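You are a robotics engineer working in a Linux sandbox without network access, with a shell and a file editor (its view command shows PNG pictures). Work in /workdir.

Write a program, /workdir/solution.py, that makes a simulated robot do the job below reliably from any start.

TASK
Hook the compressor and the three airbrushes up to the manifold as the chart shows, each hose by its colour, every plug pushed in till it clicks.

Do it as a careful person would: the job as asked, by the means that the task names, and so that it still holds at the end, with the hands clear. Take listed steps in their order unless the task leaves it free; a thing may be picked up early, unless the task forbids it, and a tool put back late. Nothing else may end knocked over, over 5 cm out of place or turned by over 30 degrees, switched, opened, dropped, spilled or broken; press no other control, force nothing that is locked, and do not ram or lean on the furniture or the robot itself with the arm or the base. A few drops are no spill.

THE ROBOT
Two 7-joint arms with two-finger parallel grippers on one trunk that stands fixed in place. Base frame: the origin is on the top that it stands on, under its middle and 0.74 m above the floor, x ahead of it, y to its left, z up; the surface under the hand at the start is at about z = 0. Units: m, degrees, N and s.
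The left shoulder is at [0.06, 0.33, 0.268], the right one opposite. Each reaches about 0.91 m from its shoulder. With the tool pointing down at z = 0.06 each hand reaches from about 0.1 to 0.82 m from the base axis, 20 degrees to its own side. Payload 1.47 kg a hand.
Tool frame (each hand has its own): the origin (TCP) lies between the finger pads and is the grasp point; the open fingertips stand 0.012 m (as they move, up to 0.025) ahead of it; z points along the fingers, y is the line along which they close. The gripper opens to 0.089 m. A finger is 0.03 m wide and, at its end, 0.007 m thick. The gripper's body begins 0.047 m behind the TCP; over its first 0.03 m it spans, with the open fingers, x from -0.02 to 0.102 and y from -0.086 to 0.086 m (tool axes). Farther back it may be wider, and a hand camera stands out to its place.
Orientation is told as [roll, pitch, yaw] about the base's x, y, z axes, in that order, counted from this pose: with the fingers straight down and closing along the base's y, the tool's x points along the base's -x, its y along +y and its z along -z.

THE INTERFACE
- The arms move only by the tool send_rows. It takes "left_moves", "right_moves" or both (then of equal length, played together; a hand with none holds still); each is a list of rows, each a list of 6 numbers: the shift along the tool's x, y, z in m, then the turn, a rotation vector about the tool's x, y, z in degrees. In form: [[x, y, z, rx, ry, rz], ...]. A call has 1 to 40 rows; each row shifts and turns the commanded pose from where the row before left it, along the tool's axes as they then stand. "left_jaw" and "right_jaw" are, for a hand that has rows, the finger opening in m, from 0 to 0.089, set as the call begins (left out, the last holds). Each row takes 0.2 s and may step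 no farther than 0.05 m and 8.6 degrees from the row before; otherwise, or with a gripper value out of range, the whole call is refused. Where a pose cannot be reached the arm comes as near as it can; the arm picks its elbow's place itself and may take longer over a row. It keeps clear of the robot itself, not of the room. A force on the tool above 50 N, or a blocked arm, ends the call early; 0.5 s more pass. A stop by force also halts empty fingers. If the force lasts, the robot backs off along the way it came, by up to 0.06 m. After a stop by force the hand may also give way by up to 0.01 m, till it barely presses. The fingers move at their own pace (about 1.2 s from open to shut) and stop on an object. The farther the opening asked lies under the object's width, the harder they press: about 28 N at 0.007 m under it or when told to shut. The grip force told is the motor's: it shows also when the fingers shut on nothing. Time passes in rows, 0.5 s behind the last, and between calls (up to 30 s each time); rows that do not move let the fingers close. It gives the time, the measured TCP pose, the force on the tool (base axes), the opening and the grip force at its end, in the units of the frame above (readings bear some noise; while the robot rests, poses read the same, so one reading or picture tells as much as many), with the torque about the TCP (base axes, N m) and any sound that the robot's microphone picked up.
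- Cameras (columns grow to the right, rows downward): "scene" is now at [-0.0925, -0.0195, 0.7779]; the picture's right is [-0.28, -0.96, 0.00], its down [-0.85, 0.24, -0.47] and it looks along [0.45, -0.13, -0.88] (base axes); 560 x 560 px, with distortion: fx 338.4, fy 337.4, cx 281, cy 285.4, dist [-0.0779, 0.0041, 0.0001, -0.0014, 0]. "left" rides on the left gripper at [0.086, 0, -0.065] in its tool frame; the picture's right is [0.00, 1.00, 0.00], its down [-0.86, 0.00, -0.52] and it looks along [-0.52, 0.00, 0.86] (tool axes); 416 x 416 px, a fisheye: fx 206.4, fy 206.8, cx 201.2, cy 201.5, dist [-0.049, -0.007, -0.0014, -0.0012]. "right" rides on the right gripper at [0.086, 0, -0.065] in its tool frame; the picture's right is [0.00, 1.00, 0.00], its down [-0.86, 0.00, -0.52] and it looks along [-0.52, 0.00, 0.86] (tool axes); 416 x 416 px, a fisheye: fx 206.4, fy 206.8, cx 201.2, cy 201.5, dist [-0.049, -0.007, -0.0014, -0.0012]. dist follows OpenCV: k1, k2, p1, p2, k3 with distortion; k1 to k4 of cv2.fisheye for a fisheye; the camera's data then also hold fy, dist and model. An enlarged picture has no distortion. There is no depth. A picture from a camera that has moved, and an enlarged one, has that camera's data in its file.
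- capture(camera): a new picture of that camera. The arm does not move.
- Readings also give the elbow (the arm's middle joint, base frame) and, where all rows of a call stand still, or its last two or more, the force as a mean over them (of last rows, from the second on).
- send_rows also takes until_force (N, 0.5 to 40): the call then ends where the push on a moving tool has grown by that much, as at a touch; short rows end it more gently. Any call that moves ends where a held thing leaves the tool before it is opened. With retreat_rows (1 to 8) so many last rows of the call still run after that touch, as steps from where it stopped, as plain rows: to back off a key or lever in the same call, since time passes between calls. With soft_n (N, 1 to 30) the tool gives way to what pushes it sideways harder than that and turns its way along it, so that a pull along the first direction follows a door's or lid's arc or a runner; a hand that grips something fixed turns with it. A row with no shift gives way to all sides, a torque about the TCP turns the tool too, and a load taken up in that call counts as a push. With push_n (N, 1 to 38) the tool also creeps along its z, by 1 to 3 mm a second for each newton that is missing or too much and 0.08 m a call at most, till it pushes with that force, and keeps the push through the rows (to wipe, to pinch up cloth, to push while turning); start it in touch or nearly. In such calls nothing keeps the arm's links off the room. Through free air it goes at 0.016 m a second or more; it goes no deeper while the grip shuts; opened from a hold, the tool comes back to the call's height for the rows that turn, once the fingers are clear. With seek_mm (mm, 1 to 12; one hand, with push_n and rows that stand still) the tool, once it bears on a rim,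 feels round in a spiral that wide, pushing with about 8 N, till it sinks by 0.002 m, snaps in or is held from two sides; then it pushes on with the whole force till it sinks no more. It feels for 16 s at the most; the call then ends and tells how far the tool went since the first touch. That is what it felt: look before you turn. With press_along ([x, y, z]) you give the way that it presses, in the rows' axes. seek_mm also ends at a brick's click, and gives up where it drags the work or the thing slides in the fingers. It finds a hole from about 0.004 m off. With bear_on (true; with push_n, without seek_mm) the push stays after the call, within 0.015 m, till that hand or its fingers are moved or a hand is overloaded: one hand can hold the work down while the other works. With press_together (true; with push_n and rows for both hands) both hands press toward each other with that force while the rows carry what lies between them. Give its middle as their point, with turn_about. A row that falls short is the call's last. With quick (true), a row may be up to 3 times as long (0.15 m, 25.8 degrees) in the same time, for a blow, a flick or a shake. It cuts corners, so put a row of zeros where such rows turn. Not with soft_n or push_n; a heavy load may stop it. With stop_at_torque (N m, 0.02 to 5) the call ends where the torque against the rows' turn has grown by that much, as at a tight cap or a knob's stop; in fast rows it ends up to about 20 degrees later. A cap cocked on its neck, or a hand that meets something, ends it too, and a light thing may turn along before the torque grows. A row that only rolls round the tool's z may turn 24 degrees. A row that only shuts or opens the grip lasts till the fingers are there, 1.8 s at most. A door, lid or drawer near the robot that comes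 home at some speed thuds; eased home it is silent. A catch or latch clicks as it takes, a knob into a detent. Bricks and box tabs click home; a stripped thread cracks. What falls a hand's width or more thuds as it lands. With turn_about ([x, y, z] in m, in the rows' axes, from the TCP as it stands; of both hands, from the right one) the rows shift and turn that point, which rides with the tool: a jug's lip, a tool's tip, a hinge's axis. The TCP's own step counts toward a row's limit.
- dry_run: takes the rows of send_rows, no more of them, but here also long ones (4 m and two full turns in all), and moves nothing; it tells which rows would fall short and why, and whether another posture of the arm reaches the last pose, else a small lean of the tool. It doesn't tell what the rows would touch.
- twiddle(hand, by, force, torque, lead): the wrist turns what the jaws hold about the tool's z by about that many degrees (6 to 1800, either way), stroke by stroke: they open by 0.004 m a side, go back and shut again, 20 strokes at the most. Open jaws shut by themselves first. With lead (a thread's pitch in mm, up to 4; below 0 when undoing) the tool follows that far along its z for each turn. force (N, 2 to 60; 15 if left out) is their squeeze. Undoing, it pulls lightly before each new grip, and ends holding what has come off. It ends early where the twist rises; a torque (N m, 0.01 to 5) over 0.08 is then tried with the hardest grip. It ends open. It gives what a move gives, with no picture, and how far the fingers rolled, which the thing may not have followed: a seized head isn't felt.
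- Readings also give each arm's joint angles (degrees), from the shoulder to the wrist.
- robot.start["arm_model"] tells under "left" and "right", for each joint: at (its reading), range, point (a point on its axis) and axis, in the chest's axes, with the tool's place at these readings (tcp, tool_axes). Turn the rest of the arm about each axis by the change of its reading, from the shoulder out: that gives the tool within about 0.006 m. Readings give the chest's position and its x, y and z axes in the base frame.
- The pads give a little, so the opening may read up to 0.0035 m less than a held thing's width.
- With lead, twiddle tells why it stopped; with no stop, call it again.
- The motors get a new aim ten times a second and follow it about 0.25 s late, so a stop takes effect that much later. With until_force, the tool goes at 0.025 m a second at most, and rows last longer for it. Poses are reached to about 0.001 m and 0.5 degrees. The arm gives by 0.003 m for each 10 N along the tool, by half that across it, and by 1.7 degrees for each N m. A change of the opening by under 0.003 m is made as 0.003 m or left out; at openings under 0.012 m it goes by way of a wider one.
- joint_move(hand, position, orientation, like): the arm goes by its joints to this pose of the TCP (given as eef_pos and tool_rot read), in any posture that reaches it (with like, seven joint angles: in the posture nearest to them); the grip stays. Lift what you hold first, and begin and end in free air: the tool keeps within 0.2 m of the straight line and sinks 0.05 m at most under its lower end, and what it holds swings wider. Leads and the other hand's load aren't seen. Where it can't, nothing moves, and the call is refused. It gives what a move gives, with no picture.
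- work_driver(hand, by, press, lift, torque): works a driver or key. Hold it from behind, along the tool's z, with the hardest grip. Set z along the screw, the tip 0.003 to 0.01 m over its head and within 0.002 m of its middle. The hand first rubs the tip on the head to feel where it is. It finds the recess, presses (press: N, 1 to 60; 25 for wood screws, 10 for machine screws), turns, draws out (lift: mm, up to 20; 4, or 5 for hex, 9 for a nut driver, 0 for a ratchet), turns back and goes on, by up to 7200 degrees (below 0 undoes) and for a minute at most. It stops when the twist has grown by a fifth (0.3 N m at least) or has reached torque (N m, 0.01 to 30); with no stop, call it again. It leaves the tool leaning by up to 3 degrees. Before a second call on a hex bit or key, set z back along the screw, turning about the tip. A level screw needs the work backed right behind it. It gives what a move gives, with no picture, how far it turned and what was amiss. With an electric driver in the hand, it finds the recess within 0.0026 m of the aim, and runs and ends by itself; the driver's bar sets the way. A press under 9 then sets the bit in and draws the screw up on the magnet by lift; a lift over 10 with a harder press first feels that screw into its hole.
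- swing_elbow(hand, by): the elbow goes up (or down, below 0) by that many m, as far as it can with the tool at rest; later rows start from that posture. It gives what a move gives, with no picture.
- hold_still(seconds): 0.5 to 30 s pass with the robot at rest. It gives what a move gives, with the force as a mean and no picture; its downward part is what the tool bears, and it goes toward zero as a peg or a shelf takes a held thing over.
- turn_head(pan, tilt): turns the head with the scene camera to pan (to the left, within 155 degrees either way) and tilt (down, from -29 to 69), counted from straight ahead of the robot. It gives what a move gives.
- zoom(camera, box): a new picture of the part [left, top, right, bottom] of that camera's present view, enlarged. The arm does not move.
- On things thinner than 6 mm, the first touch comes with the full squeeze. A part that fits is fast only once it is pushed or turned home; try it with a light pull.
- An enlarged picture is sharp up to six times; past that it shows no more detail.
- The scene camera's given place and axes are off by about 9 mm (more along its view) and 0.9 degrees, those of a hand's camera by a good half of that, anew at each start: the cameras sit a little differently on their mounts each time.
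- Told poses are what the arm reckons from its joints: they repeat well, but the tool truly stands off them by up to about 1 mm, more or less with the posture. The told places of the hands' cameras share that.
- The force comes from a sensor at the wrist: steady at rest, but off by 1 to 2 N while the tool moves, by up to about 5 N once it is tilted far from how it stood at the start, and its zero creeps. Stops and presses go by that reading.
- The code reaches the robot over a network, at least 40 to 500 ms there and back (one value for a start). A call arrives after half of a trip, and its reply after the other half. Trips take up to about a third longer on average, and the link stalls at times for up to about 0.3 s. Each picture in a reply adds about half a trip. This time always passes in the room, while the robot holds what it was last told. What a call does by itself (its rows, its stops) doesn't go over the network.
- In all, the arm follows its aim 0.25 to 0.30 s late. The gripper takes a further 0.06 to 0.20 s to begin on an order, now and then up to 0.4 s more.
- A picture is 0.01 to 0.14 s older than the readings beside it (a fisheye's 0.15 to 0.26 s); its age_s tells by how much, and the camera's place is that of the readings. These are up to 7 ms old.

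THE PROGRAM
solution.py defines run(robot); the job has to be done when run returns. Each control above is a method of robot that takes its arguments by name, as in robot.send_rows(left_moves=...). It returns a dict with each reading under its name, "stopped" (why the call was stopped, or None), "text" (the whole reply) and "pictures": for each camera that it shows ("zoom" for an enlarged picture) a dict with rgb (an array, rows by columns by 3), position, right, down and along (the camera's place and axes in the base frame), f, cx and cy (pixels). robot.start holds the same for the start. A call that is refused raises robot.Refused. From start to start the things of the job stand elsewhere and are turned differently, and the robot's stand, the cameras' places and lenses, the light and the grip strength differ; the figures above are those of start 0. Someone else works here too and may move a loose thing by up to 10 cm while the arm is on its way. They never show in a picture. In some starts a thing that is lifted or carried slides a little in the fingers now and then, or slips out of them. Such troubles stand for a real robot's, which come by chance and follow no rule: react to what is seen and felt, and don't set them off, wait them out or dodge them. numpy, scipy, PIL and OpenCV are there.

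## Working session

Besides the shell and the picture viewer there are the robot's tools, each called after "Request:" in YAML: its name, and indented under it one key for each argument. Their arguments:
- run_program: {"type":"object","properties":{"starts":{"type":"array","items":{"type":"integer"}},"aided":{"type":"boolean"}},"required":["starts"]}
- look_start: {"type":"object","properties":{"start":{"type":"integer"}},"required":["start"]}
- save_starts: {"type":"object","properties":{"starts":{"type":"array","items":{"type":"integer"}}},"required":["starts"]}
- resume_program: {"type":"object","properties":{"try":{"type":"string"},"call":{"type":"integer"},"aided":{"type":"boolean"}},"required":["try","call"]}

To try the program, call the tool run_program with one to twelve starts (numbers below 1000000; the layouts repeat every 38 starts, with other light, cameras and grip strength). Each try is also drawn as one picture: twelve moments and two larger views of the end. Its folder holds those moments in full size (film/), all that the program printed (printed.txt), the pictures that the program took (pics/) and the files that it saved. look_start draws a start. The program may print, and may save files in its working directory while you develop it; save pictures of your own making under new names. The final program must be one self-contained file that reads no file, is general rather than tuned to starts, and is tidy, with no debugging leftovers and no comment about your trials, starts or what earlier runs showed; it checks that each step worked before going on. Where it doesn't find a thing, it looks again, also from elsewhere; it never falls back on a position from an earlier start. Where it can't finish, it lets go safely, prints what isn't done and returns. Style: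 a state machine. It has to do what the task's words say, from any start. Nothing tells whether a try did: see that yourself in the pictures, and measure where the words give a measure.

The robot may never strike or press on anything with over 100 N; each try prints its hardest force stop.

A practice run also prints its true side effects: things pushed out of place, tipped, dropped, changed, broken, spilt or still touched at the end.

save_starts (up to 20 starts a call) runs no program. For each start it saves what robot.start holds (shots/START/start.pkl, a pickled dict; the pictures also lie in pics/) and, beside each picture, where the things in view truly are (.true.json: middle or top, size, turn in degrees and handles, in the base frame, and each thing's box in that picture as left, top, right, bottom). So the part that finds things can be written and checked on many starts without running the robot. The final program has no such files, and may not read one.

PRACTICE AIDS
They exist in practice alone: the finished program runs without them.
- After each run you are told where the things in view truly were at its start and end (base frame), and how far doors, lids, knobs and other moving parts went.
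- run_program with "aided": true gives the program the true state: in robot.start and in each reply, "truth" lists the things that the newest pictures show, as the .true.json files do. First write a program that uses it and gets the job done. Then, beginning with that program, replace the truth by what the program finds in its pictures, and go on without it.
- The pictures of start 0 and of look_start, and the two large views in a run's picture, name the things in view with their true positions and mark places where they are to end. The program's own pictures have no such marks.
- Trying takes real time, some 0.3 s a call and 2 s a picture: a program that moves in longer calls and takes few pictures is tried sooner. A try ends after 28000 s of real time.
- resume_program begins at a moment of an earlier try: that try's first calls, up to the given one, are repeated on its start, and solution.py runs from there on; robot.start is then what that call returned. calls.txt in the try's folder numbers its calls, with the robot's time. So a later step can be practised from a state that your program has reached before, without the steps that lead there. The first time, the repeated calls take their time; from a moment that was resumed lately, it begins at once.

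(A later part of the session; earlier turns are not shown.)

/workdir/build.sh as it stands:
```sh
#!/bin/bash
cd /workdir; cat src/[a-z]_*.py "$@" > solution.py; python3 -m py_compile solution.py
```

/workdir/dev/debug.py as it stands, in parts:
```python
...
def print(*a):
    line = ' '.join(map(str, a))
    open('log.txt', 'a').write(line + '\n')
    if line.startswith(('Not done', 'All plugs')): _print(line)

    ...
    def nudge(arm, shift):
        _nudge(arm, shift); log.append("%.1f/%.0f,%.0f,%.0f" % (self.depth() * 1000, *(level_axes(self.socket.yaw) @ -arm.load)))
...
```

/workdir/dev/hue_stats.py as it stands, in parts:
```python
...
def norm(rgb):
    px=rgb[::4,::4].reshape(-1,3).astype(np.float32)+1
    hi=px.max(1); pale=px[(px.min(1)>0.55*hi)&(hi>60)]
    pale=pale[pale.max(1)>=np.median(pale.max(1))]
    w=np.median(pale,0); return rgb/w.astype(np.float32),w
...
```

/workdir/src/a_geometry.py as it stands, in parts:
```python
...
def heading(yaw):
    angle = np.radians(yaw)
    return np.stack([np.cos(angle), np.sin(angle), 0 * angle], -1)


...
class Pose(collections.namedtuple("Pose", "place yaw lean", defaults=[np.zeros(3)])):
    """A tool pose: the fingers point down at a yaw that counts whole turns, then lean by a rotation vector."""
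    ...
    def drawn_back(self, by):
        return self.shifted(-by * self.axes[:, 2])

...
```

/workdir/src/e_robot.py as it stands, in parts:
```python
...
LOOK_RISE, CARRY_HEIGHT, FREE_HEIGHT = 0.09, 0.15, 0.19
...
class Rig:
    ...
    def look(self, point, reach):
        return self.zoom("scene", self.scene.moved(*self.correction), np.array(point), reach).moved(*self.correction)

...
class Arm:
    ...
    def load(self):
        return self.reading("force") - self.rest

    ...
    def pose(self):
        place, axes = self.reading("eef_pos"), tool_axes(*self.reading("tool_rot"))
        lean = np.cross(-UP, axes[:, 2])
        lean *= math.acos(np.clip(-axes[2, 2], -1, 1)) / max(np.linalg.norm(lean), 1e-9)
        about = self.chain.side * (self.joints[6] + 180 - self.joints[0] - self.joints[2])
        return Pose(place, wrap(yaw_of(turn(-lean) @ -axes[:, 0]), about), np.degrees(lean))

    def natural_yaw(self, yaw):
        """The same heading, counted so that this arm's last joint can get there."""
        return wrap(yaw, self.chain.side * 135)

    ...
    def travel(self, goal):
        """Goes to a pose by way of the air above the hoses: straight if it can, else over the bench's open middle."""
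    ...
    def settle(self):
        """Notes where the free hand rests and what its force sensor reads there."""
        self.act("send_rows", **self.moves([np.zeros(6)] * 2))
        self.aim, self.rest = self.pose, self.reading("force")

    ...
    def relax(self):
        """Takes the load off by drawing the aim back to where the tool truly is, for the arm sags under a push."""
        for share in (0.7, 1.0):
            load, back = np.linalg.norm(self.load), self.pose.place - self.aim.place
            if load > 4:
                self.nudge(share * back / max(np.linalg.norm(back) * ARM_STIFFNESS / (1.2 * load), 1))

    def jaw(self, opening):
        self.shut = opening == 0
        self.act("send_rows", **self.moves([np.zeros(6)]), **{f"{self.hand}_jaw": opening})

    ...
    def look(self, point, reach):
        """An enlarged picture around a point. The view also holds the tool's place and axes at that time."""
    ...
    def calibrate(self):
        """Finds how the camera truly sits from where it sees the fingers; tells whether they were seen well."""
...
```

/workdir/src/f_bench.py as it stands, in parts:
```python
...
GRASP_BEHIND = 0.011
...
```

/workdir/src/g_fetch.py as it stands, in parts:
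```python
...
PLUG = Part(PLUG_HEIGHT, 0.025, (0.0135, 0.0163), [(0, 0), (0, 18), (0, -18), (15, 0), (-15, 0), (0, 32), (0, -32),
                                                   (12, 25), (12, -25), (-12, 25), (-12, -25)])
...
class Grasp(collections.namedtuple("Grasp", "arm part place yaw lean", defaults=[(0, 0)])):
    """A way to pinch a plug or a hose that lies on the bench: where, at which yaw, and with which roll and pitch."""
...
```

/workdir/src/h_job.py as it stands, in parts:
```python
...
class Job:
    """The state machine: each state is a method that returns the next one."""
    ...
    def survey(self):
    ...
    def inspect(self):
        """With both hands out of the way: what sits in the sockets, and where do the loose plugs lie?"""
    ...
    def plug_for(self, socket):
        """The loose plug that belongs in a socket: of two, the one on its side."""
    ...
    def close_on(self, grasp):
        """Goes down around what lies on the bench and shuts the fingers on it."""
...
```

View /workdir/v/a.png

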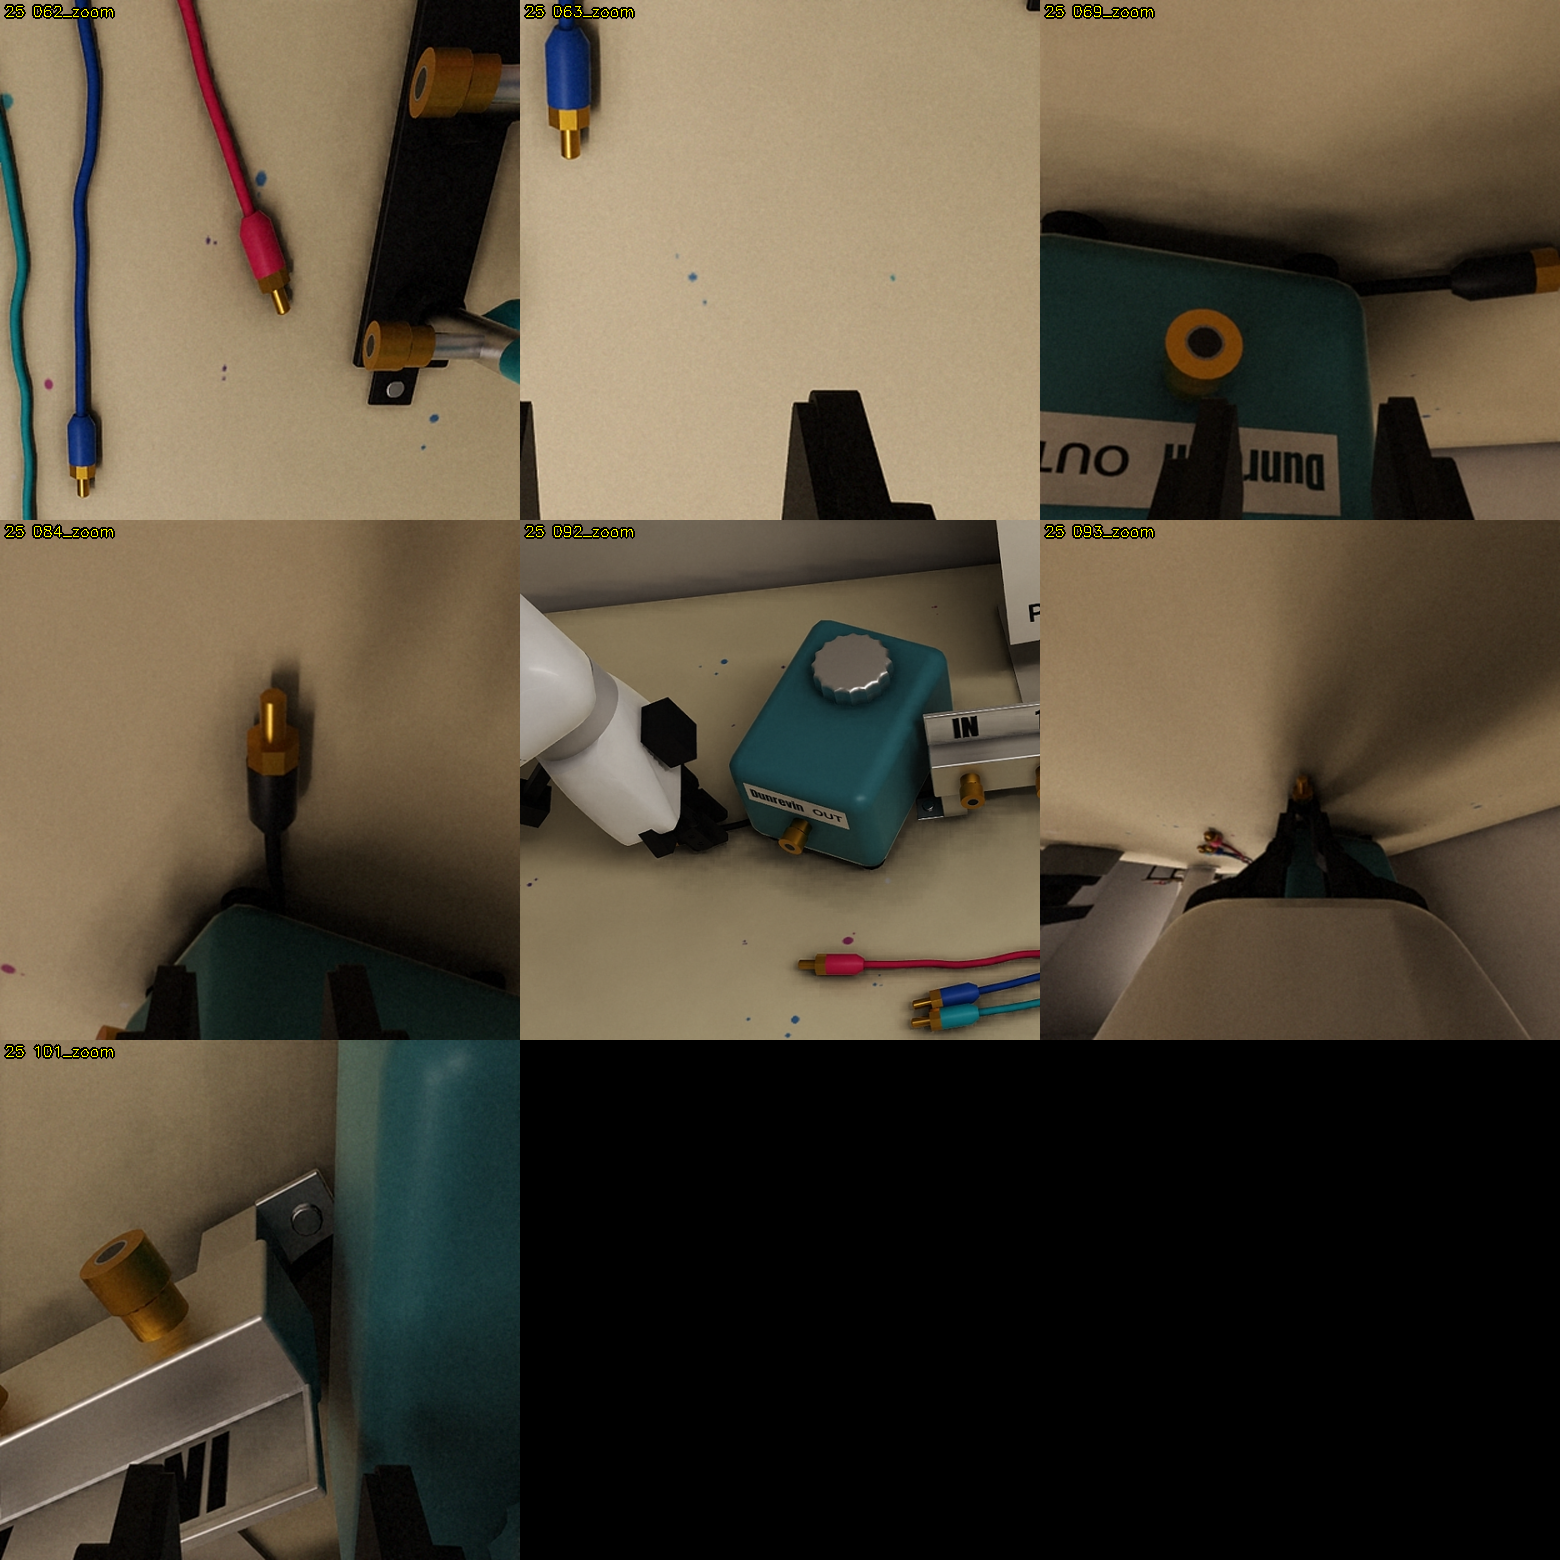

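```bash
cd /workdir && cat > dev/p25.py <<'EOF'

def run(robot):
    job = Job(robot); job.calibrate(); job.survey(); job.inspect()
    b = job.bench; s = job.socket = b.outlet; arm = job.arm = job.left; rig = job.rig
    p = job.plug_for(s); r = job.right
    for y in (-0.2, -0.05):
        try:
            r.travel(Pose(np.array([0.505, y - 0.02, 0.21]), -90.)); r.look(np.array([0.49, y + 0.0, 0.0]), 0.07); r.look(np.array([0.49, y + 0.07, 0.0]), 0.07)
        except Setback as e: print(e)
    g = Grasp(arm, PLUG, p.place - GRASP_BEHIND * heading(p.yaw), arm.natural_yaw(p.yaw + 180), (0, -18))
    arm.jaw(0.025); arm.travel(g.pose.drawn_back(LOOK_RISE))
    job.close_on(g); arm.settle()
    for i in range(45):
        arm.nudge(np.clip((16 - np.linalg.norm(arm.load)) / 2000, 0.001, 0.006) * heading(100))
        print(arm.pose.place[1].round(4), arm.load.round(), end='; ')
        if np.linalg.norm(arm.load) > 15: break
    rig.look(s.mouth + [0.06, 0, 0], 0.2); r.look(np.array([0.49, -0.03, 0.0]), 0.07)
    arm.relax()
EOF
./build.sh dev/p25.py
```

```text
(no output)
```

Request:
run_program:
  starts: [25]
  aided: true

```text
start 25: the program ran to its end; ended at 155 s after 125 calls; force stops 0; side effects: air black hose a is still touched; picture: runs/046_start25/film.png
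truly, at the start (base frame, m): black hose plug middle [0.465, 0.223, 0.007], turned 3.0 degrees; black hose plug middle [0.491, -0.221, 0.007], turned -2.0 degrees; pink airbrush hose middle [0.322, -0.187, 0.006]; pink hose plug middle [0.324, 0.107, 0.007], turned -8.0 degrees; pink hose plug middle [0.397, -0.469, 0.007], turned 27.0 degrees; blue airbrush hose middle [0.301, -0.274, 0.004]; blue hose plug middle [0.284, 0.023, 0.007], turned 6.0 degrees; blue hose plug middle [0.301, -0.572, 0.007], turned 0.0 degrees; teal airbrush hose middle [0.268, -0.318, 0.003]; teal hose plug middle [0.268, 0.025, 0.007], turned 2.0 degrees; teal hose plug middle [0.264, -0.661, 0.007], turned -1.0 degrees; teal airbrush middle [0.468, -0.49, 0.103], turned -90.0 degrees; blue airbrush middle [0.468, -0.405, 0.103], turned -90.0 degrees; pink airbrush middle [0.468, -0.32, 0.103], turned -90.0 degrees; hook-up chart middle [0.627, -0.265, 0.188], turned -86.0 degrees; bench compressor middle [0.488, 0.084, 0.061], turned -118.0 degrees
truly, at the end (base frame, m): black airbrush hose middle [0.46, 0.214, 0.004]; black hose plug middle [0.43, 0.436, 0.007], turned 2.0 degrees; black hose plug middle [0.484, -0.009, 0.01], turned 18.0 degrees; pink airbrush hose middle [0.322, -0.187, 0.006]; pink hose plug middle [0.324, 0.107, 0.007], turned -8.0 degrees; pink hose plug middle [0.397, -0.469, 0.007], turned 27.0 degrees; blue airbrush hose middle [0.301, -0.274, 0.004]; blue hose plug middle [0.284, 0.023, 0.007], turned 6.0 degrees; blue hose plug middle [0.301, -0.572, 0.007], turned 0.0 degrees; teal airbrush hose middle [0.268, -0.318, 0.003]; teal hose plug middle [0.268, 0.025, 0.007], turned 2.0 degrees; teal hose plug middle [0.264, -0.661, 0.007], turned -1.0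 degrees; bench compressor middle [0.488, 0.084, 0.061], turned -118.0 degrees; hook-up chart middle [0.627, -0.265, 0.188], turned -86.0 degrees; pink airbrush middle [0.468, -0.32, 0.103], turned -90.0 degrees; blue airbrush middle [0.468, -0.405, 0.103], turned -90.0 degrees
0.2083 [ 1. -7. -0.]; 0.2116 [ 2. -9. -0.]; 0.2133 [  3. -12.  -0.]; 0.2151 [  3. -12.  -0.]; 0.2182 [ 2. -9. -0.]; 0.2203 [  2. -12.  -0.]; 0.2218 [  2. -13.  -0.]; 0.2251 [  2. -10.  -0.]; 0.2265 [  2. -13.  -0.]; 0.2278 [  2. -12.  -0.]; 0.2315 [  2. -10.  -0.]; 0.2344 [  2. -10.  -1.]; 0.2426 [-0. -0. -0.]; 0.2483 [-0. -1. -0.]; 0.2542 [-0. -1. -0.]; 0.2599 [-0. -1. -0.]; 0.2655 [-0. -1. -0.]; 0.2714 [-0. -1. -0.]; 0.2769 [-0. -1. -0.]; 0.2836 [-0. -0. -0.]; 0.2892 [-0. -1. -0.]; 0.2947 [-0. -0. -0.]; 0.3012 [-1. -1. -0.]; 0.3072 [-0. -1. -0.]; 0.3126 [-0. -1. -0.]; 0.3179 [-0. -1. -0.]; 0.3241 [-0. -1. -1.]; 0.3302 [-1. -1. -0.]; 0.3359 [-0. -1. -0.]; 0.3417 [-1. -1. -0.]; 0.3473 [-0. -1. -0.]; 0.3529 [-0. -0. -0.]; 0.3598 [-1. -0. -0.]; 0.3652 [ 0. -0. -0.]; 0.371 [-0. -1. -0.]; 0.3768 [-0. -1. -0.]; 0.3829 [-0. -1. -0.]; 0.3886 [-0. -1. -0.]; 0.3944 [-0. -1. -0.]; 0.4001 [-0. -1. -0.]; 0.4067 [-0. -1. -0.]; 0.4122 [ 0. -2. -0.]; 0.4172 [-0. -4.  1.]; 0.4205 [ 1. -9.  1.]; 0.4205 [  1. -14.   1.];
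```

```bash
cd /workdir && ls src dev && wc -l src/* && cat src/h_job.py
```

```text
dev:
_c.py
aim_multi.pkl
aim_stats.pkl
base.py
cal.pkl
chaos.py
collect1.py
collect2.py
data.py
debug.py
debug_old.py
e1.py
e10.py
e11.py
e2.py
e3.py
e4.py
e5.py
e6.py
e7.py
e8.py
e9.py
ed.py
explore1.py
explore2.py
explore3.py
explore4.py
explore5.py
explore6.py
explore7.py
finger.pkl
fit1.py
fit_finger.py
handpics.py
hold_search.py
hold_search2.py
hue_stats.py
kin.py
kin0.py
mock.py
p25.py
pics.py
probe.py
probe_foot.py
probe_pop.py
replay.py
t23.py
t25.py
t_aim.py
t_aim2.py
t_aim3.py
t_aim4.py
t_aim5.py
t_brace.py
t_chart0.py
t_comp.py
t_fetch.py
t_find.py
t_fing.py
t_fing0.py
t_fix.py
t_geo.py
t_holes.py
t_label.py
t_lay.py
t_lean.py
t_man.py
t_man2.py
t_plug.py
t_plug2.py
t_reach.py
t_regrip.py
t_room.py
t_row.py
t_touch.py
t_trace.py
t_x.py
tops.py
unused.py
util.py

src:
a_geometry.py
b_colour.py
c_fixtures.py
d_plugs.py
e_robot.py
f_bench.py
g_fetch.py
h_job.py
  282 src/a_geometry.py
   96 src/b_colour.py
  139 src/c_fixtures.py
  190 src/d_plugs.py
  323 src/e_robot.py
  135 src/f_bench.py
  235 src/g_fetch.py
  555 src/h_job.py
 1955 total


# ---------------------------------------------------------------- the job

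NARROW_OPENING, TAIL_GRIP = 0.024, USUAL_GRIP - [0.024, 0, 0]
ENTRY_FORCE, FREE_STANDING_FORCE, LATCH_FORCE = 16.0, 18.0, 44.0
SIDE_FORCE, BRACE_FORCE, TRIAL_PULL = 5.5, 24.0, 11.0
HEAD_POSES = ((-8, 58), (-18, 54), (4, 62))
SETBACK_LIMIT, MOVE_LIMIT, SHOVE_LIMIT = 50, 50, 2


class Job:
    """The state machine: each state is a method that returns the next one."""

    def __init__(self, robot):
        self.rig = Rig(robot)
        self.left, self.right = self.rig.arms.values()
        self.bench = self.views = self.plugs = None
        self.arm = self.socket = None
        self.grasp = self.move = self.grip = self.lean = self.sight = None
        self.setbacks = self.moves = self.shoves = 0
        self.has_searched = False
        self.chance = np.random.default_rng(0)

    def run(self):
        """Whatever goes wrong in a state, the hands are brought to safety and the bench is looked at anew."""
        state = self.calibrate
        while state:
            try:
                state = state()
            except Exception as setback:
                print(f"{state.__name__}: {setback}")
                self.setbacks += 1
                if self.socket:
                    self.socket.setbacks += 1
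                    self.socket.bad_spots += [self.grasp.place] if self.grasp else []
                state = self.recover if self.setbacks < SETBACK_LIMIT else self.give_up

    # Getting to know the bench

    def calibrate(self):
        for arm in self.left, self.right:
            arm.jaw(FINGER_OPENING)
            for ahead, across, yaw in ((0.3, 0.25, 80), (0.27, 0.35, 50), (0.25, 0.15, 100)):
                side = arm.chain.side
                arm.travel(Pose(np.array([ahead, side * across, 0.23]), side * yaw))
                if arm.calibrate():
                    break
            else:
                raise Setback(f"the {arm.hand} camera doesn't see its fingers")
            arm.park()
        return self.survey

    def survey(self):
        rig = self.rig
        rig.face(*HEAD_POSES[self.setbacks % len(HEAD_POSES)])
        ahead = (0.45, 0.35, 0.55)[self.setbacks % 3]
        tiles = [rig.look((ahead, across, 0.07), 0.16) for across in (0.14, -0.05, -0.24, -0.43)]
        seen, true = [], []
        for arm, *row in ((self.left, 4, PORT_HEIGHT, PORT_PITCH), (self.right, 3, BRUSH_HEIGHT, BRUSH_PITCH)):
            seen.append(find_row(tiles, *row))
            if seen[-1] is None:
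                raise Setback(f"no row of {row[0]} sockets in sight")
            true.append(self.measure_row(arm, seen[-1], row))
        rotation, shift = camera_correction(tiles[0].place, np.concatenate(seen), np.concatenate(true))
        rig.correction = rotation @ rig.correction[0], rotation @ rig.correction[1] + shift
        ports, brushes = true
        yaw = yaw_of(ports[0] - brushes[-1]) - 90
        handles = brush_colours(rig.look(brushes[1] + 0.04 * UP, 0.15), brushes, yaw)
        middle = (ports[-1] + brushes[0]) / 2
        chart = read_chart(rig.look(middle + 0.17 * heading(yaw) + 0.13 * UP, 0.33), middle, yaw)
        if handles is None or chart is None:
            raise Setback("the airbrushes' colours or the chart can't be made out")
        self.bench = Bench(ports, brushes, chart[0], handles, chart[1])
        rig.boxes = self.bench.boxes()
        return self.inspect

    def measure_row(self, arm, guesses, row):
        for yaw, pitch in ((15, -20), (30, -30), (5, -12)):
            arm.travel(arm.viewpoint(guesses.mean(0), 0.23, arm.chain.side * yaw, pitch))
            mouths = find_row([arm.look(guess, 0.05) for guess in guesses], *row)
            if mouths is not None:
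                arm.park()
                return mouths
        raise Setback(f"the {arm.hand} camera doesn't find the row of {row[0]} sockets")

    def locate_compressor(self):
        for body in teal_bodies(self.rig.overview())[:3]:
            found = find_compressor(self.rig.look(body - [0.05, 0, 0], 0.14))
            if found:
                self.bench.outlet = self.bench.outlet or Socket("compressor", *found, BLACK, "left", 1)
                self.bench.outlet.mouth, self.bench.outlet.yaw = found
                self.rig.boxes = self.bench.boxes()
                return
        raise Setback("the compressor isn't in sight")

    def inspect(self):
        """With both hands out of the way: what sits in the sockets, and where do the loose plugs lie?"""
        self.arm = self.socket = self.grasp = None
        self.has_searched = False
        self.left.park()
        self.right.park()
        self.locate_compressor()
        self.views, self.plugs = [], []
        self.add_views(self.rig.look((0.275, across, 0), 0.24) for across in (0.2, -0.15, -0.5))
        self.check_sockets()
        if all(socket.state == SEATED for socket in self.bench.sockets):
            print("All plugs have clicked in.")
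            return None
        for arm in self.right, self.left:
            if len(self.plugs) < sum(socket.state == EMPTY for socket in self.bench.sockets):
                spots = grid([0.2, 0.38], arm.chain.side * np.array([0.35, 0.5, 0.65]), [0.0])
                self.add_views(arm.look(spot, 0.1) for spot in spots if self.bench.margin(spot) > 0)
        return self.choose

    def add_views(self, views):
        """Adds pictures of the bench and the loose plugs that they show."""
        views = list(views)
        found = self.plugs + [plug for view in views for plug in find_plugs(view, self.rig.boxes)]
        self.views, self.plugs = self.views + views, []
        for plug in sorted(found, key=lambda plug: -plug.likeness):
            known = [other.place for other in self.plugs if other.colour == plug.colour]
            if self.bench.margin(plug.place) > 0 and all(math.dist(plug.place, place) > 0.03 for place in known):
                self.plugs.append(plug)

    def check_sockets(self):
        """Finds plugs that have come out. After a pop that nothing in sight accounts for, each plug has to be tried."""
        popped, self.rig.heard = "pop" in self.rig.heard, []
        for socket in self.bench.sockets:
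            if socket.state != EMPTY and not any(socket.shows_plug(view) for view in self.views):
                view = self.rig.look(socket.mouth, 0.1)
                popped = popped and socket.shows_plug(view)
                if find_hole(view, socket.mouth, socket.yaw, 0.004)[1] > HOLE_LIKENESS:
                    print(f"{socket.name}: the plug has come out")
                    socket.state, socket.has_clicked = EMPTY, False
        for socket in self.bench.sockets if popped else []:
            socket.state = min(socket.state, STARTED)
        self.rig.boxes = self.bench.boxes()

    # Choosing what to do next

    def choose(self):
        """Of the sockets that are due, serves the most pressing one."""
        waiting = [socket for socket in self.bench.sockets if socket.state != SEATED]
        for _, due in itertools.groupby(sorted(waiting, key=lambda socket: socket.turn), lambda socket: socket.turn):
            grasps = {socket: self.direct_grasp(socket) for socket in due}
            for socket in sorted(grasps, key=lambda socket: self.urgency(socket, grasps[socket])):
                self.socket, self.grasp = socket, grasps[socket]
                state = self.first_step()
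                if state:
                    return state
        self.socket = self.grasp = None
        if not self.has_searched:
            return self.search
        for socket in waiting:
            socket.setbacks += 1
        raise Setback("no plug or hose can be taken")

    def urgency(self, socket, grasp):
        """First what is begun; then the plugs that other hoses would soon shut in; then the rest in their order."""
        bench, plug = self.bench, self.plug_for(socket)
        if socket.state == STARTED or grasp and socket.tries:
            return 0
        if plug and (bench.across(plug.place) < 0.03 if socket.hand == "left"
                     else not grasp and bench.ahead(plug.place) > -0.07):
            return 1 + bench.across(plug.place)
        return 2 if socket is bench.outlet and grasp else 3 + bench.sockets.index(socket)

    def direct_grasp(self, socket):
        plug = socket.state == EMPTY and self.plug_for(socket)
        grasp = plug and plug_grasp(self.takers(socket), plug.place, plug.yaw)
        return grasp if grasp and not grasp.cluttered(plug.view) else None

    def first_step(self):
        """The state that begins the work at the chosen socket, or None."""
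        socket, grasp, bench = self.socket, self.grasp, self.bench
        if socket.state == STARTED:
            return self.regrip
        if socket is bench.outlet and self.shoves < SHOVE_LIMIT and bench.is_cramped():
            return self.make_room
        would_wrap = grasp and bench.beyond(bench.overhanging(socket, self.views), socket.mouth, grasp.place) > 0
        if grasp and not would_wrap and not socket.mishaps_at(grasp.place) or self.moves >= MOVE_LIMIT:
            return grasp and self.pick
        plug, mate_plug = self.plug_for(socket), self.plug_for(bench.mate(socket))
        ends = [plug] if plug and socket.mishaps_at(plug.place) < 3 else []
        ends += [None] if not ends or socket.tries >= PULL_TRIES else []
        plans = [Fetch(self.rig, bench, socket, self.takers(socket), self.views, end, mate_plug) for end in ends]
        for plan in plans:
            self.move = plan.best()
            if self.move:
                return self.fetch
        self.grasp = grasp or plans[0].hook()
        return self.grasp and (self.pick if grasp else self.rake)

    def search(self):
        """Looks over the bench from nearby, with each hand's camera in turn."""
        self.has_searched, views = True, self.views
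        for arm in self.right, self.left:
            side = arm.chain.side
            spot = np.array([self.chance.uniform(0.25, 0.38), side * self.chance.uniform(0.05, 0.3) - 0.08, 0])
            arm.travel(arm.viewpoint(spot, 0.33, side * 45, 0))
            self.add_views(arm.look(spot + shift, 0.1) for shift in grid([-0.08, 0.08], [-0.15, 0, 0.15], [0]))
            arm.park()
        self.views = views
        return self.choose

    def takers(self, socket):
        """The hands that can bring a plug to a socket, the handier one first."""
        arm = self.rig.arms[socket.hand]
        able = [one for one in (arm, arm.other) if self.lean_at(socket, one, -STANDOFF, NARROW_OPENING) is not None]
        return able or [arm]

    def whim(self, socket):
        """Noise for a choice at a socket where things keep going wrong, so that the hand tries another way."""
        return self.chance.normal(0, 0.002 * np.clip(socket.setbacks - 1, 0, 2))

    def lean_at(self, socket, arm, depth, opening, pitches=(0,), favoured=0):
        """The lean that leaves a hand the most room while it pushes a plug home from this depth, or None."""
        choices = []
        with self.rig.among(self.bench.boxes(without=[socket])):
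            for roll, pitch in itertools.product((0, 8, -8, 15, -15, 22, -22), pitches):
                lean = np.array([roll, pitch, 0]) @ level_axes(socket.yaw)
                first, last = (socket.pose_for(at, USUAL_GRIP, lean) for at in (depth, HOME_DEPTH))
                found = [arm.posture(pose, opening=opening) for pose in (first, last, first.drawn_back(0.06))]
                can_push = all(found) and arm.chain.reaches(last.shifted(LATCH_FORCE / ARM_STIFFNESS * socket.way))
                if can_push and all(arm.chain.slack(joints) > 8 for joints, _ in found):
                    room = min(0.015, self.bench.room_at(socket, lean, depth, opening), *(room for _, room in found))
                    choices.append((room - 0.0002 * abs(roll - favoured) + 0.0001 * pitch + self.whim(socket), lean))
                    if choices[-1][0] >= 0.015:
                        break
        return max(choices, key=lambda choice: choice[0])[1] if choices else None

    def plug_for(self, socket):
        """The loose plug that belongs in a socket: of two, the one on its side."""
        mate = self.bench.mate(socket)
        own = [plug for plug in self.plugs if plug.colour == socket.colour][:1 + (mate.state == EMPTY)]
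        side = heading(self.bench.yaw + (90 if socket.hand == "left" else -90))
        if len(own) == 2:
            return max(own, key=lambda plug: plug.place @ side)
        return next((plug for plug in own if mate.state != EMPTY or heading(plug.yaw) @ side > 0), None)

    def make_room(self):
        """Eases the compressor's front a finger's width away from the manifold, by its socket."""
        socket, arm, self.grasp = self.socket, self.left, None
        self.shoves += 1
        arm.jaw(0.034)
        with self.rig.among(self.bench.boxes(without=[socket, "compressor"])):
            poses = [socket.pose_for(PINCH_TO_TIP, USUAL_GRIP, roll * socket.way) for roll in (-8, -22, -35)]
            astride = max(poses, key=lambda pose: min(0.01, (arm.posture(pose) or (0, 0))[1]))
            arm.travel(astride)
        arm.feel(astride.shifted(0.032 * heading(socket.yaw + 90)), 25, FINE_STEP)
        arm.feel(arm.pose.shifted(0.003 * heading(socket.yaw - 90)), 25)
        arm.withdraw()
        return self.inspect

    # Taking hold

    def approach(self):
        """Hovers over a plug or hose, looks where it lies now, and gives the grasp that fits that."""
        grasp, colour = self.grasp, self.socket.colour
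        self.arm = arm = grasp.arm
        arm.jaw(grasp.part.opening)
        arm.travel(grasp.pose.drawn_back(LOOK_RISE))
        view = arm.look(grasp.place, 0.07)
        if grasp.part is PLUG:
            before = self.plug_for(self.socket)
            spots = [(plug.place - GRASP_BEHIND * heading(plug.yaw), plug.yaw)
                     for plug in find_plugs(view, self.rig.boxes) if plug.colour == colour
                     and math.dist(plug.place, before.place) < 0.03 and abs(wrap(plug.yaw - before.yaw)) < 45]
        else:
            found = (find_hose(view, colour, grasp.place + along * heading(grasp.yaw), grasp.yaw, 0.02)
                     for along in sorted(span(0.036, 0.012), key=abs))
            spots = [(place, yaw) for place, yaw, likeness in found if likeness > 0.5]
        if not spots:
            raise Setback(f"the {NAMES[colour]} hose isn't where it lay")
        for place, yaw in spots:
            fitting = grasp._replace(place=place, yaw=grasp.yaw + wrap(2 * (yaw - grasp.yaw)) / 2)
            if not fitting.cluttered(view) and arm.posture(fitting.pose):
                return fitting
        raise Setback("there is no room for the fingers")

    def reach_down(self, pose):
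        arm = self.arm
        if not arm.feel(pose):
            arm.feel(pose, step=FINE_STEP / 2)
        if arm.pose.place[2] > pose.place[2] + 0.003:
            raise Setback("the fingers don't get down to the bench")

    def close_on(self, grasp):
        """Goes down around what lies on the bench and shuts the fingers on it."""
        arm, (least, most) = self.arm, grasp.part.widths
        self.grasp = grasp
        arm.creep(grasp.pose.drawn_back(0.05))
        self.reach_down(grasp.pose)
        arm.jaw(0)
        if not least < arm.opening < most:
            arm.jaw(grasp.part.opening)
            raise Setback("the fingers didn't close on what they should")

    def fetch(self):
        """Moves the hose's end to where its plug can be taken."""
        self.moves += 1
        self.grasp = self.move.grasp
        self.close_on(self.approach())
        arm, path = self.arm, self.move.path(self.grasp.pose)
        arm.follow([path, path[1:], path[2:]])
        if not arm.holds:
            raise Setback("the hose has slipped from the fingers")
        arm.feel(self.move.lay.shifted(0.004 * UP))
        arm.withdraw()
        self.socket.moves += 1
        return self.inspect

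    def rake(self):
        """Drags a hose that no grasp reaches out from under the sockets, with the shut fingers for a hook."""
        self.moves += 1
        self.arm, pose = self.grasp.arm, self.grasp.pose
        self.arm.jaw(0)
        self.arm.travel(pose.drawn_back(0.05))
        self.reach_down(pose)
        self.arm.feel(self.grasp.raked)
        self.arm.withdraw()
        self.socket.moves += 1
        return self.inspect

    def pick(self):
        self.lean = self.lean_at(self.socket, self.grasp.arm, -STANDOFF, PLUG.widths[1])
        if self.lean is None:
            raise Setback(f"the {self.grasp.arm.hand} hand has no room at the socket")
        self.close_on(self.approach())
        pose = self.grasp.pose.at_height(self.arm.pose.place[2])
        self.grip = pose.axes.T @ (self.grasp.place - pose.place)
        return self.carry

    # Plugging in

    def pose_for(self, depth, offset=0.0):
        return self.socket.pose_for(depth, self.grip, self.lean).shifted(offset)

    def depth(self):
        return (self.arm.pose.place - self.pose_for(0).place) @ self.socket.way

    def check_hold(self, part=PLUG):
        if self.arm.opening < 0.85 * part.widths[0]:
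            raise Setback("the plug isn't between the fingers")

    def carry(self):
        self.arm.travel(self.pose_for(-1.5 * STANDOFF).drawn_up(CARRY_HEIGHT))
        self.check_hold()
        self.arm.follow([[self.pose_for(-STANDOFF)]])
        return self.aim

    def aim(self):
        """Sees where the hole is and how the plug sits in the fingers; leans the hand till the plug is level."""
        arm, socket = self.arm, self.socket
        for leans_left in (2, 1, 0):
            arm.settle()
            self.check_hold()
            view = arm.look(socket.mouth - 0.04 * socket.way, 0.045)
            place, axes = view.tool
            mouth, likeness = find_hole(view, socket.mouth, socket.yaw, 0.008)
            seen = fit_held_plug(view, socket.colour, place + axes @ self.grip + GRASP_BEHIND * socket.way, socket.yaw)
            if likeness < HOLE_LIKENESS or not seen:
                raise Setback("the socket isn't where it was" if seen else "the plug can't be made out")
            socket.mouth, (tip, axis) = mouth, seen
            pitch = math.degrees(math.asin(axis[2]))
            grip, lean = axes.T @ (tip - PINCH_TO_TIP * axis - place), self.lean + pitch * heading(socket.yaw + 90)
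            with self.rig.among(self.bench.boxes(without=[socket])):
                can_lean = all(arm.posture(socket.pose_for(at, grip, lean)) for at in (-STANDOFF, HOME_DEPTH))
            if abs(pitch) < ASKEW or not can_lean or not leans_left:
                break
            self.grip, self.lean = grip, lean
            arm.creep(self.pose_for(-STANDOFF))
        self.grip = axes.T @ (tip - PINCH_TO_TIP * socket.way - place)
        self.sight = axes.T @ (tip - view.place) / ((tip - view.place) @ socket.way)
        arm.creep(self.pose_for(-0.012))
        return self.insert

    def press(self, limit):
        """Pushes the plug along the socket, or pulls it, till it snaps or the force is reached.

        A sideways load jams the plug, so that is eased first.
        """
        arm, way, start = self.arm, self.socket.way, self.depth()
        for _ in range(24):
            missing = limit + arm.load @ way
            aside = (arm.load - (arm.load @ way) * way) * (self.depth() > 2 * RIM_DEPTH)
            is_straight = np.linalg.norm(aside) < SIDE_FORCE
            if "snap" in self.rig.heard or is_straight and np.sign(limit) * missing < 1.5:
                break
            if not start - 0.003 < self.depth() < HOME_DEPTH + 0.005:
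                break
            push = np.clip(missing, -8, 16 if is_straight else 3)
            arm.nudge(0.5 * (push * way + aside) / ARM_STIFFNESS)
        return "snap" in self.rig.heard

    def is_fast(self):
        """Tries the plug with a light pull."""
        self.arm.relax()
        depth = self.depth()
        self.press(-TRIAL_PULL)
        self.arm.relax()
        return self.depth() > depth - 0.0015

    def insert(self):
        """If the tip meets the rim, the depth of that touch tells where it lies on the camera's line of sight."""
        arm, socket = self.arm, self.socket
        socket.state = STARTED
        ring = [turn(angle * socket.way) @ (0.003 * UP) for angle in np.radians([0, 180, 60, 240, 120, 300])]
        for attempt, offset in enumerate([0.0, 0.0] + ring):
            if attempt:
                arm.nudge(self.pose_for(-0.004, offset).place - arm.aim.place)
            if self.press(ENTRY_FORCE) or self.depth() > ENTERED_DEPTH:
                break
            lead = max(RIM_DEPTH - self.depth(), 0)
            arm.relax()
            arm.nudge(-0.004 * socket.way)
            if attempt == 0:
                self.grip = self.grip + lead * self.sight
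        else:
            arm.creep(self.pose_for(-STANDOFF))
            socket.state = EMPTY
            raise Setback("the plug doesn't find the hole")
        loose = socket is self.bench.outlet
        if self.press(FREE_STANDING_FORCE if loose else LATCH_FORCE):
            return self.finish
        socket.is_stiff = not loose
        return self.release

    def regrip(self):
        """Takes a plug that sits in its socket but may not be home; at the compressor, with the right hand.

        A plug that is so stiff that the fingers slide on it is taken by its tapering tail.
        """
        socket = self.socket
        loose = socket is self.bench.outlet
        self.arm = arm = self.right if loose else self.rig.arms[socket.hand]
        self.grip = TAIL_GRIP if socket.is_stiff else USUAL_GRIP
        depth = STARTED_DEPTH + 0.003 * socket.has_clicked
        for opening in FINGER_OPENING, NARROW_OPENING:
            self.lean = self.lean_at(socket, arm, depth + self.grip[0], opening, (0, -10, -20), 15 * loose)
            if self.lean is not None:
                break
        else:
            raise Setback(f"the {arm.hand} hand can't reach the plug")
        arm.jaw(opening)
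        with self.rig.among(self.bench.boxes(without=[socket])):
            arm.travel(self.pose_for(depth))
        arm.settle()
        arm.jaw(0)
        socket.misses = 0 if arm.holds else socket.misses + 1
        if socket.misses > 1:
            socket.state, socket.has_clicked = EMPTY, False
        self.check_hold(HOSE if socket.is_stiff else PLUG)
        arm.relax()
        if socket.has_clicked and self.is_fast():
            return self.finish
        return self.brace if loose else self.press_home

    def brace(self):
        """The left hand holds the compressor down, clear of its knob, so that the push doesn't shove it away."""
        socket, arm = self.socket, self.left
        arm.jaw(0)
        choices = []
        with self.rig.among(self.bench.boxes(without=[socket, "compressor"])):
            for slant, along, toward, spin in itertools.product((30, 42), (0.06, 0.085), (-90, -120), (135, 180, 225)):
                spot = socket.mouth + np.array([along, 0.037, 0.055]) @ level_axes(socket.yaw)
                top = Pose(spot, toward + spin, slant * heading(toward - 90)).drawn_back(tip_reach(0))
                hover = top.shifted(0.04 * UP)
                found = [arm.posture(pose) for pose in (top, hover, hover.drawn_aside(0.1))]
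                if all(found) and arm.chain.slack(found[0][0]) > 8:
                    room = min(0.025, *(room for _, room in found))
                    choices.append((room - 0.0006 * slant + self.whim(socket), top, hover))
            if not choices:
                raise Setback("the left hand can't reach the compressor's top")
            _, top, hover = max(choices, key=lambda choice: choice[0])
            arm.travel(hover.drawn_aside(0.1))
            arm.follow([[hover]])
        if arm.feel(top.shifted(-0.015 * UP), 5, FINE_STEP):
            raise Setback("the left hand doesn't meet the compressor's top")
        arm.act("send_rows", push_n=BRACE_FORCE, bear_on=True, press_along=(top.axes.T @ -UP).tolist(),
                **arm.moves([np.zeros(6)] * 6))
        return self.press_home

    def press_home(self):
        """A plug that doesn't click even when pushed by its tail is drawn out again."""
        arm, socket = self.arm, self.socket
        if self.press(LATCH_FORCE) or not socket.is_stiff and self.is_fast():
            return self.finish
        arm.relax()
        if socket.is_stiff and arm.feel(self.pose_for(-STANDOFF), TRIAL_PULL):
            socket.state, socket.has_clicked = EMPTY, False
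            self.grasp = Grasp(arm, PLUG, (socket.mouth - 0.12 * socket.way) * [1, 1, 0], socket.yaw)
        socket.is_stiff = not socket.is_stiff
        raise Setback("the plug doesn't click")

    def finish(self):
        socket = self.socket
        socket.state, socket.has_clicked, socket.is_stiff = SEATED, True, False
        print(f"{socket.name}: the {NAMES[socket.colour]} plug is in")
        return self.release

    def release(self):
        self.arm.relax()
        self.arm.let_go()
        self.unbrace()
        self.arm.withdraw()
        return self.inspect

    def unbrace(self):
        if self.arm is self.right and self.left.shut:
            self.left.feel(self.left.pose.shifted(0.025 * UP), 35)
            self.left.feel(self.left.pose.drawn_aside(0.1).shifted(0.015 * UP))
            self.left.withdraw()
            self.left.park()

    # Trouble

    def recover(self):
        """Lays down what is held and takes the hands up."""
        arm = self.arm
        if arm and "snap" in self.rig.heard:
            self.socket.has_clicked, self.socket.is_stiff = True, False
        with contextlib.suppress(Setback):
            if arm and arm.holds and self.socket.state != EMPTY:
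                arm.relax()
                arm.let_go()
            self.unbrace()
        self.arm = None
        if arm and arm.holds and self.socket.state == EMPTY:
            with contextlib.suppress(Setback):
                if arm.pose.place[2] > 0.05:
                    arm.travel(self.grasp.pose.drawn_back(0.04))
            arm.feel(arm.pose.at_height(self.grasp.pose.place[2] + 0.003))
        self.socket = None
        for arm in self.left, self.right:
            if arm.shut or arm.pose.place[2] < FREE_HEIGHT - 0.005:
                arm.withdraw()
            if not arm.is_parked:
                arm.back_out()
        return self.inspect if self.bench else self.calibrate

    def give_up(self):
        for step in self.recover, self.recover, self.left.park, self.right.park:
                step()
        if self.bench and self.bench.outlet:
            missing = [f"the plug at {socket.name}" for socket in self.bench.sockets if socket.state != SEATED]
            print("Not done:", ", ".join(missing or ["the last look at the plugs"]))
        else:
            print("Not done: the sockets weren't all found, so no hose is hooked up.")


def run(robot):
    Job(robot).run()
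```

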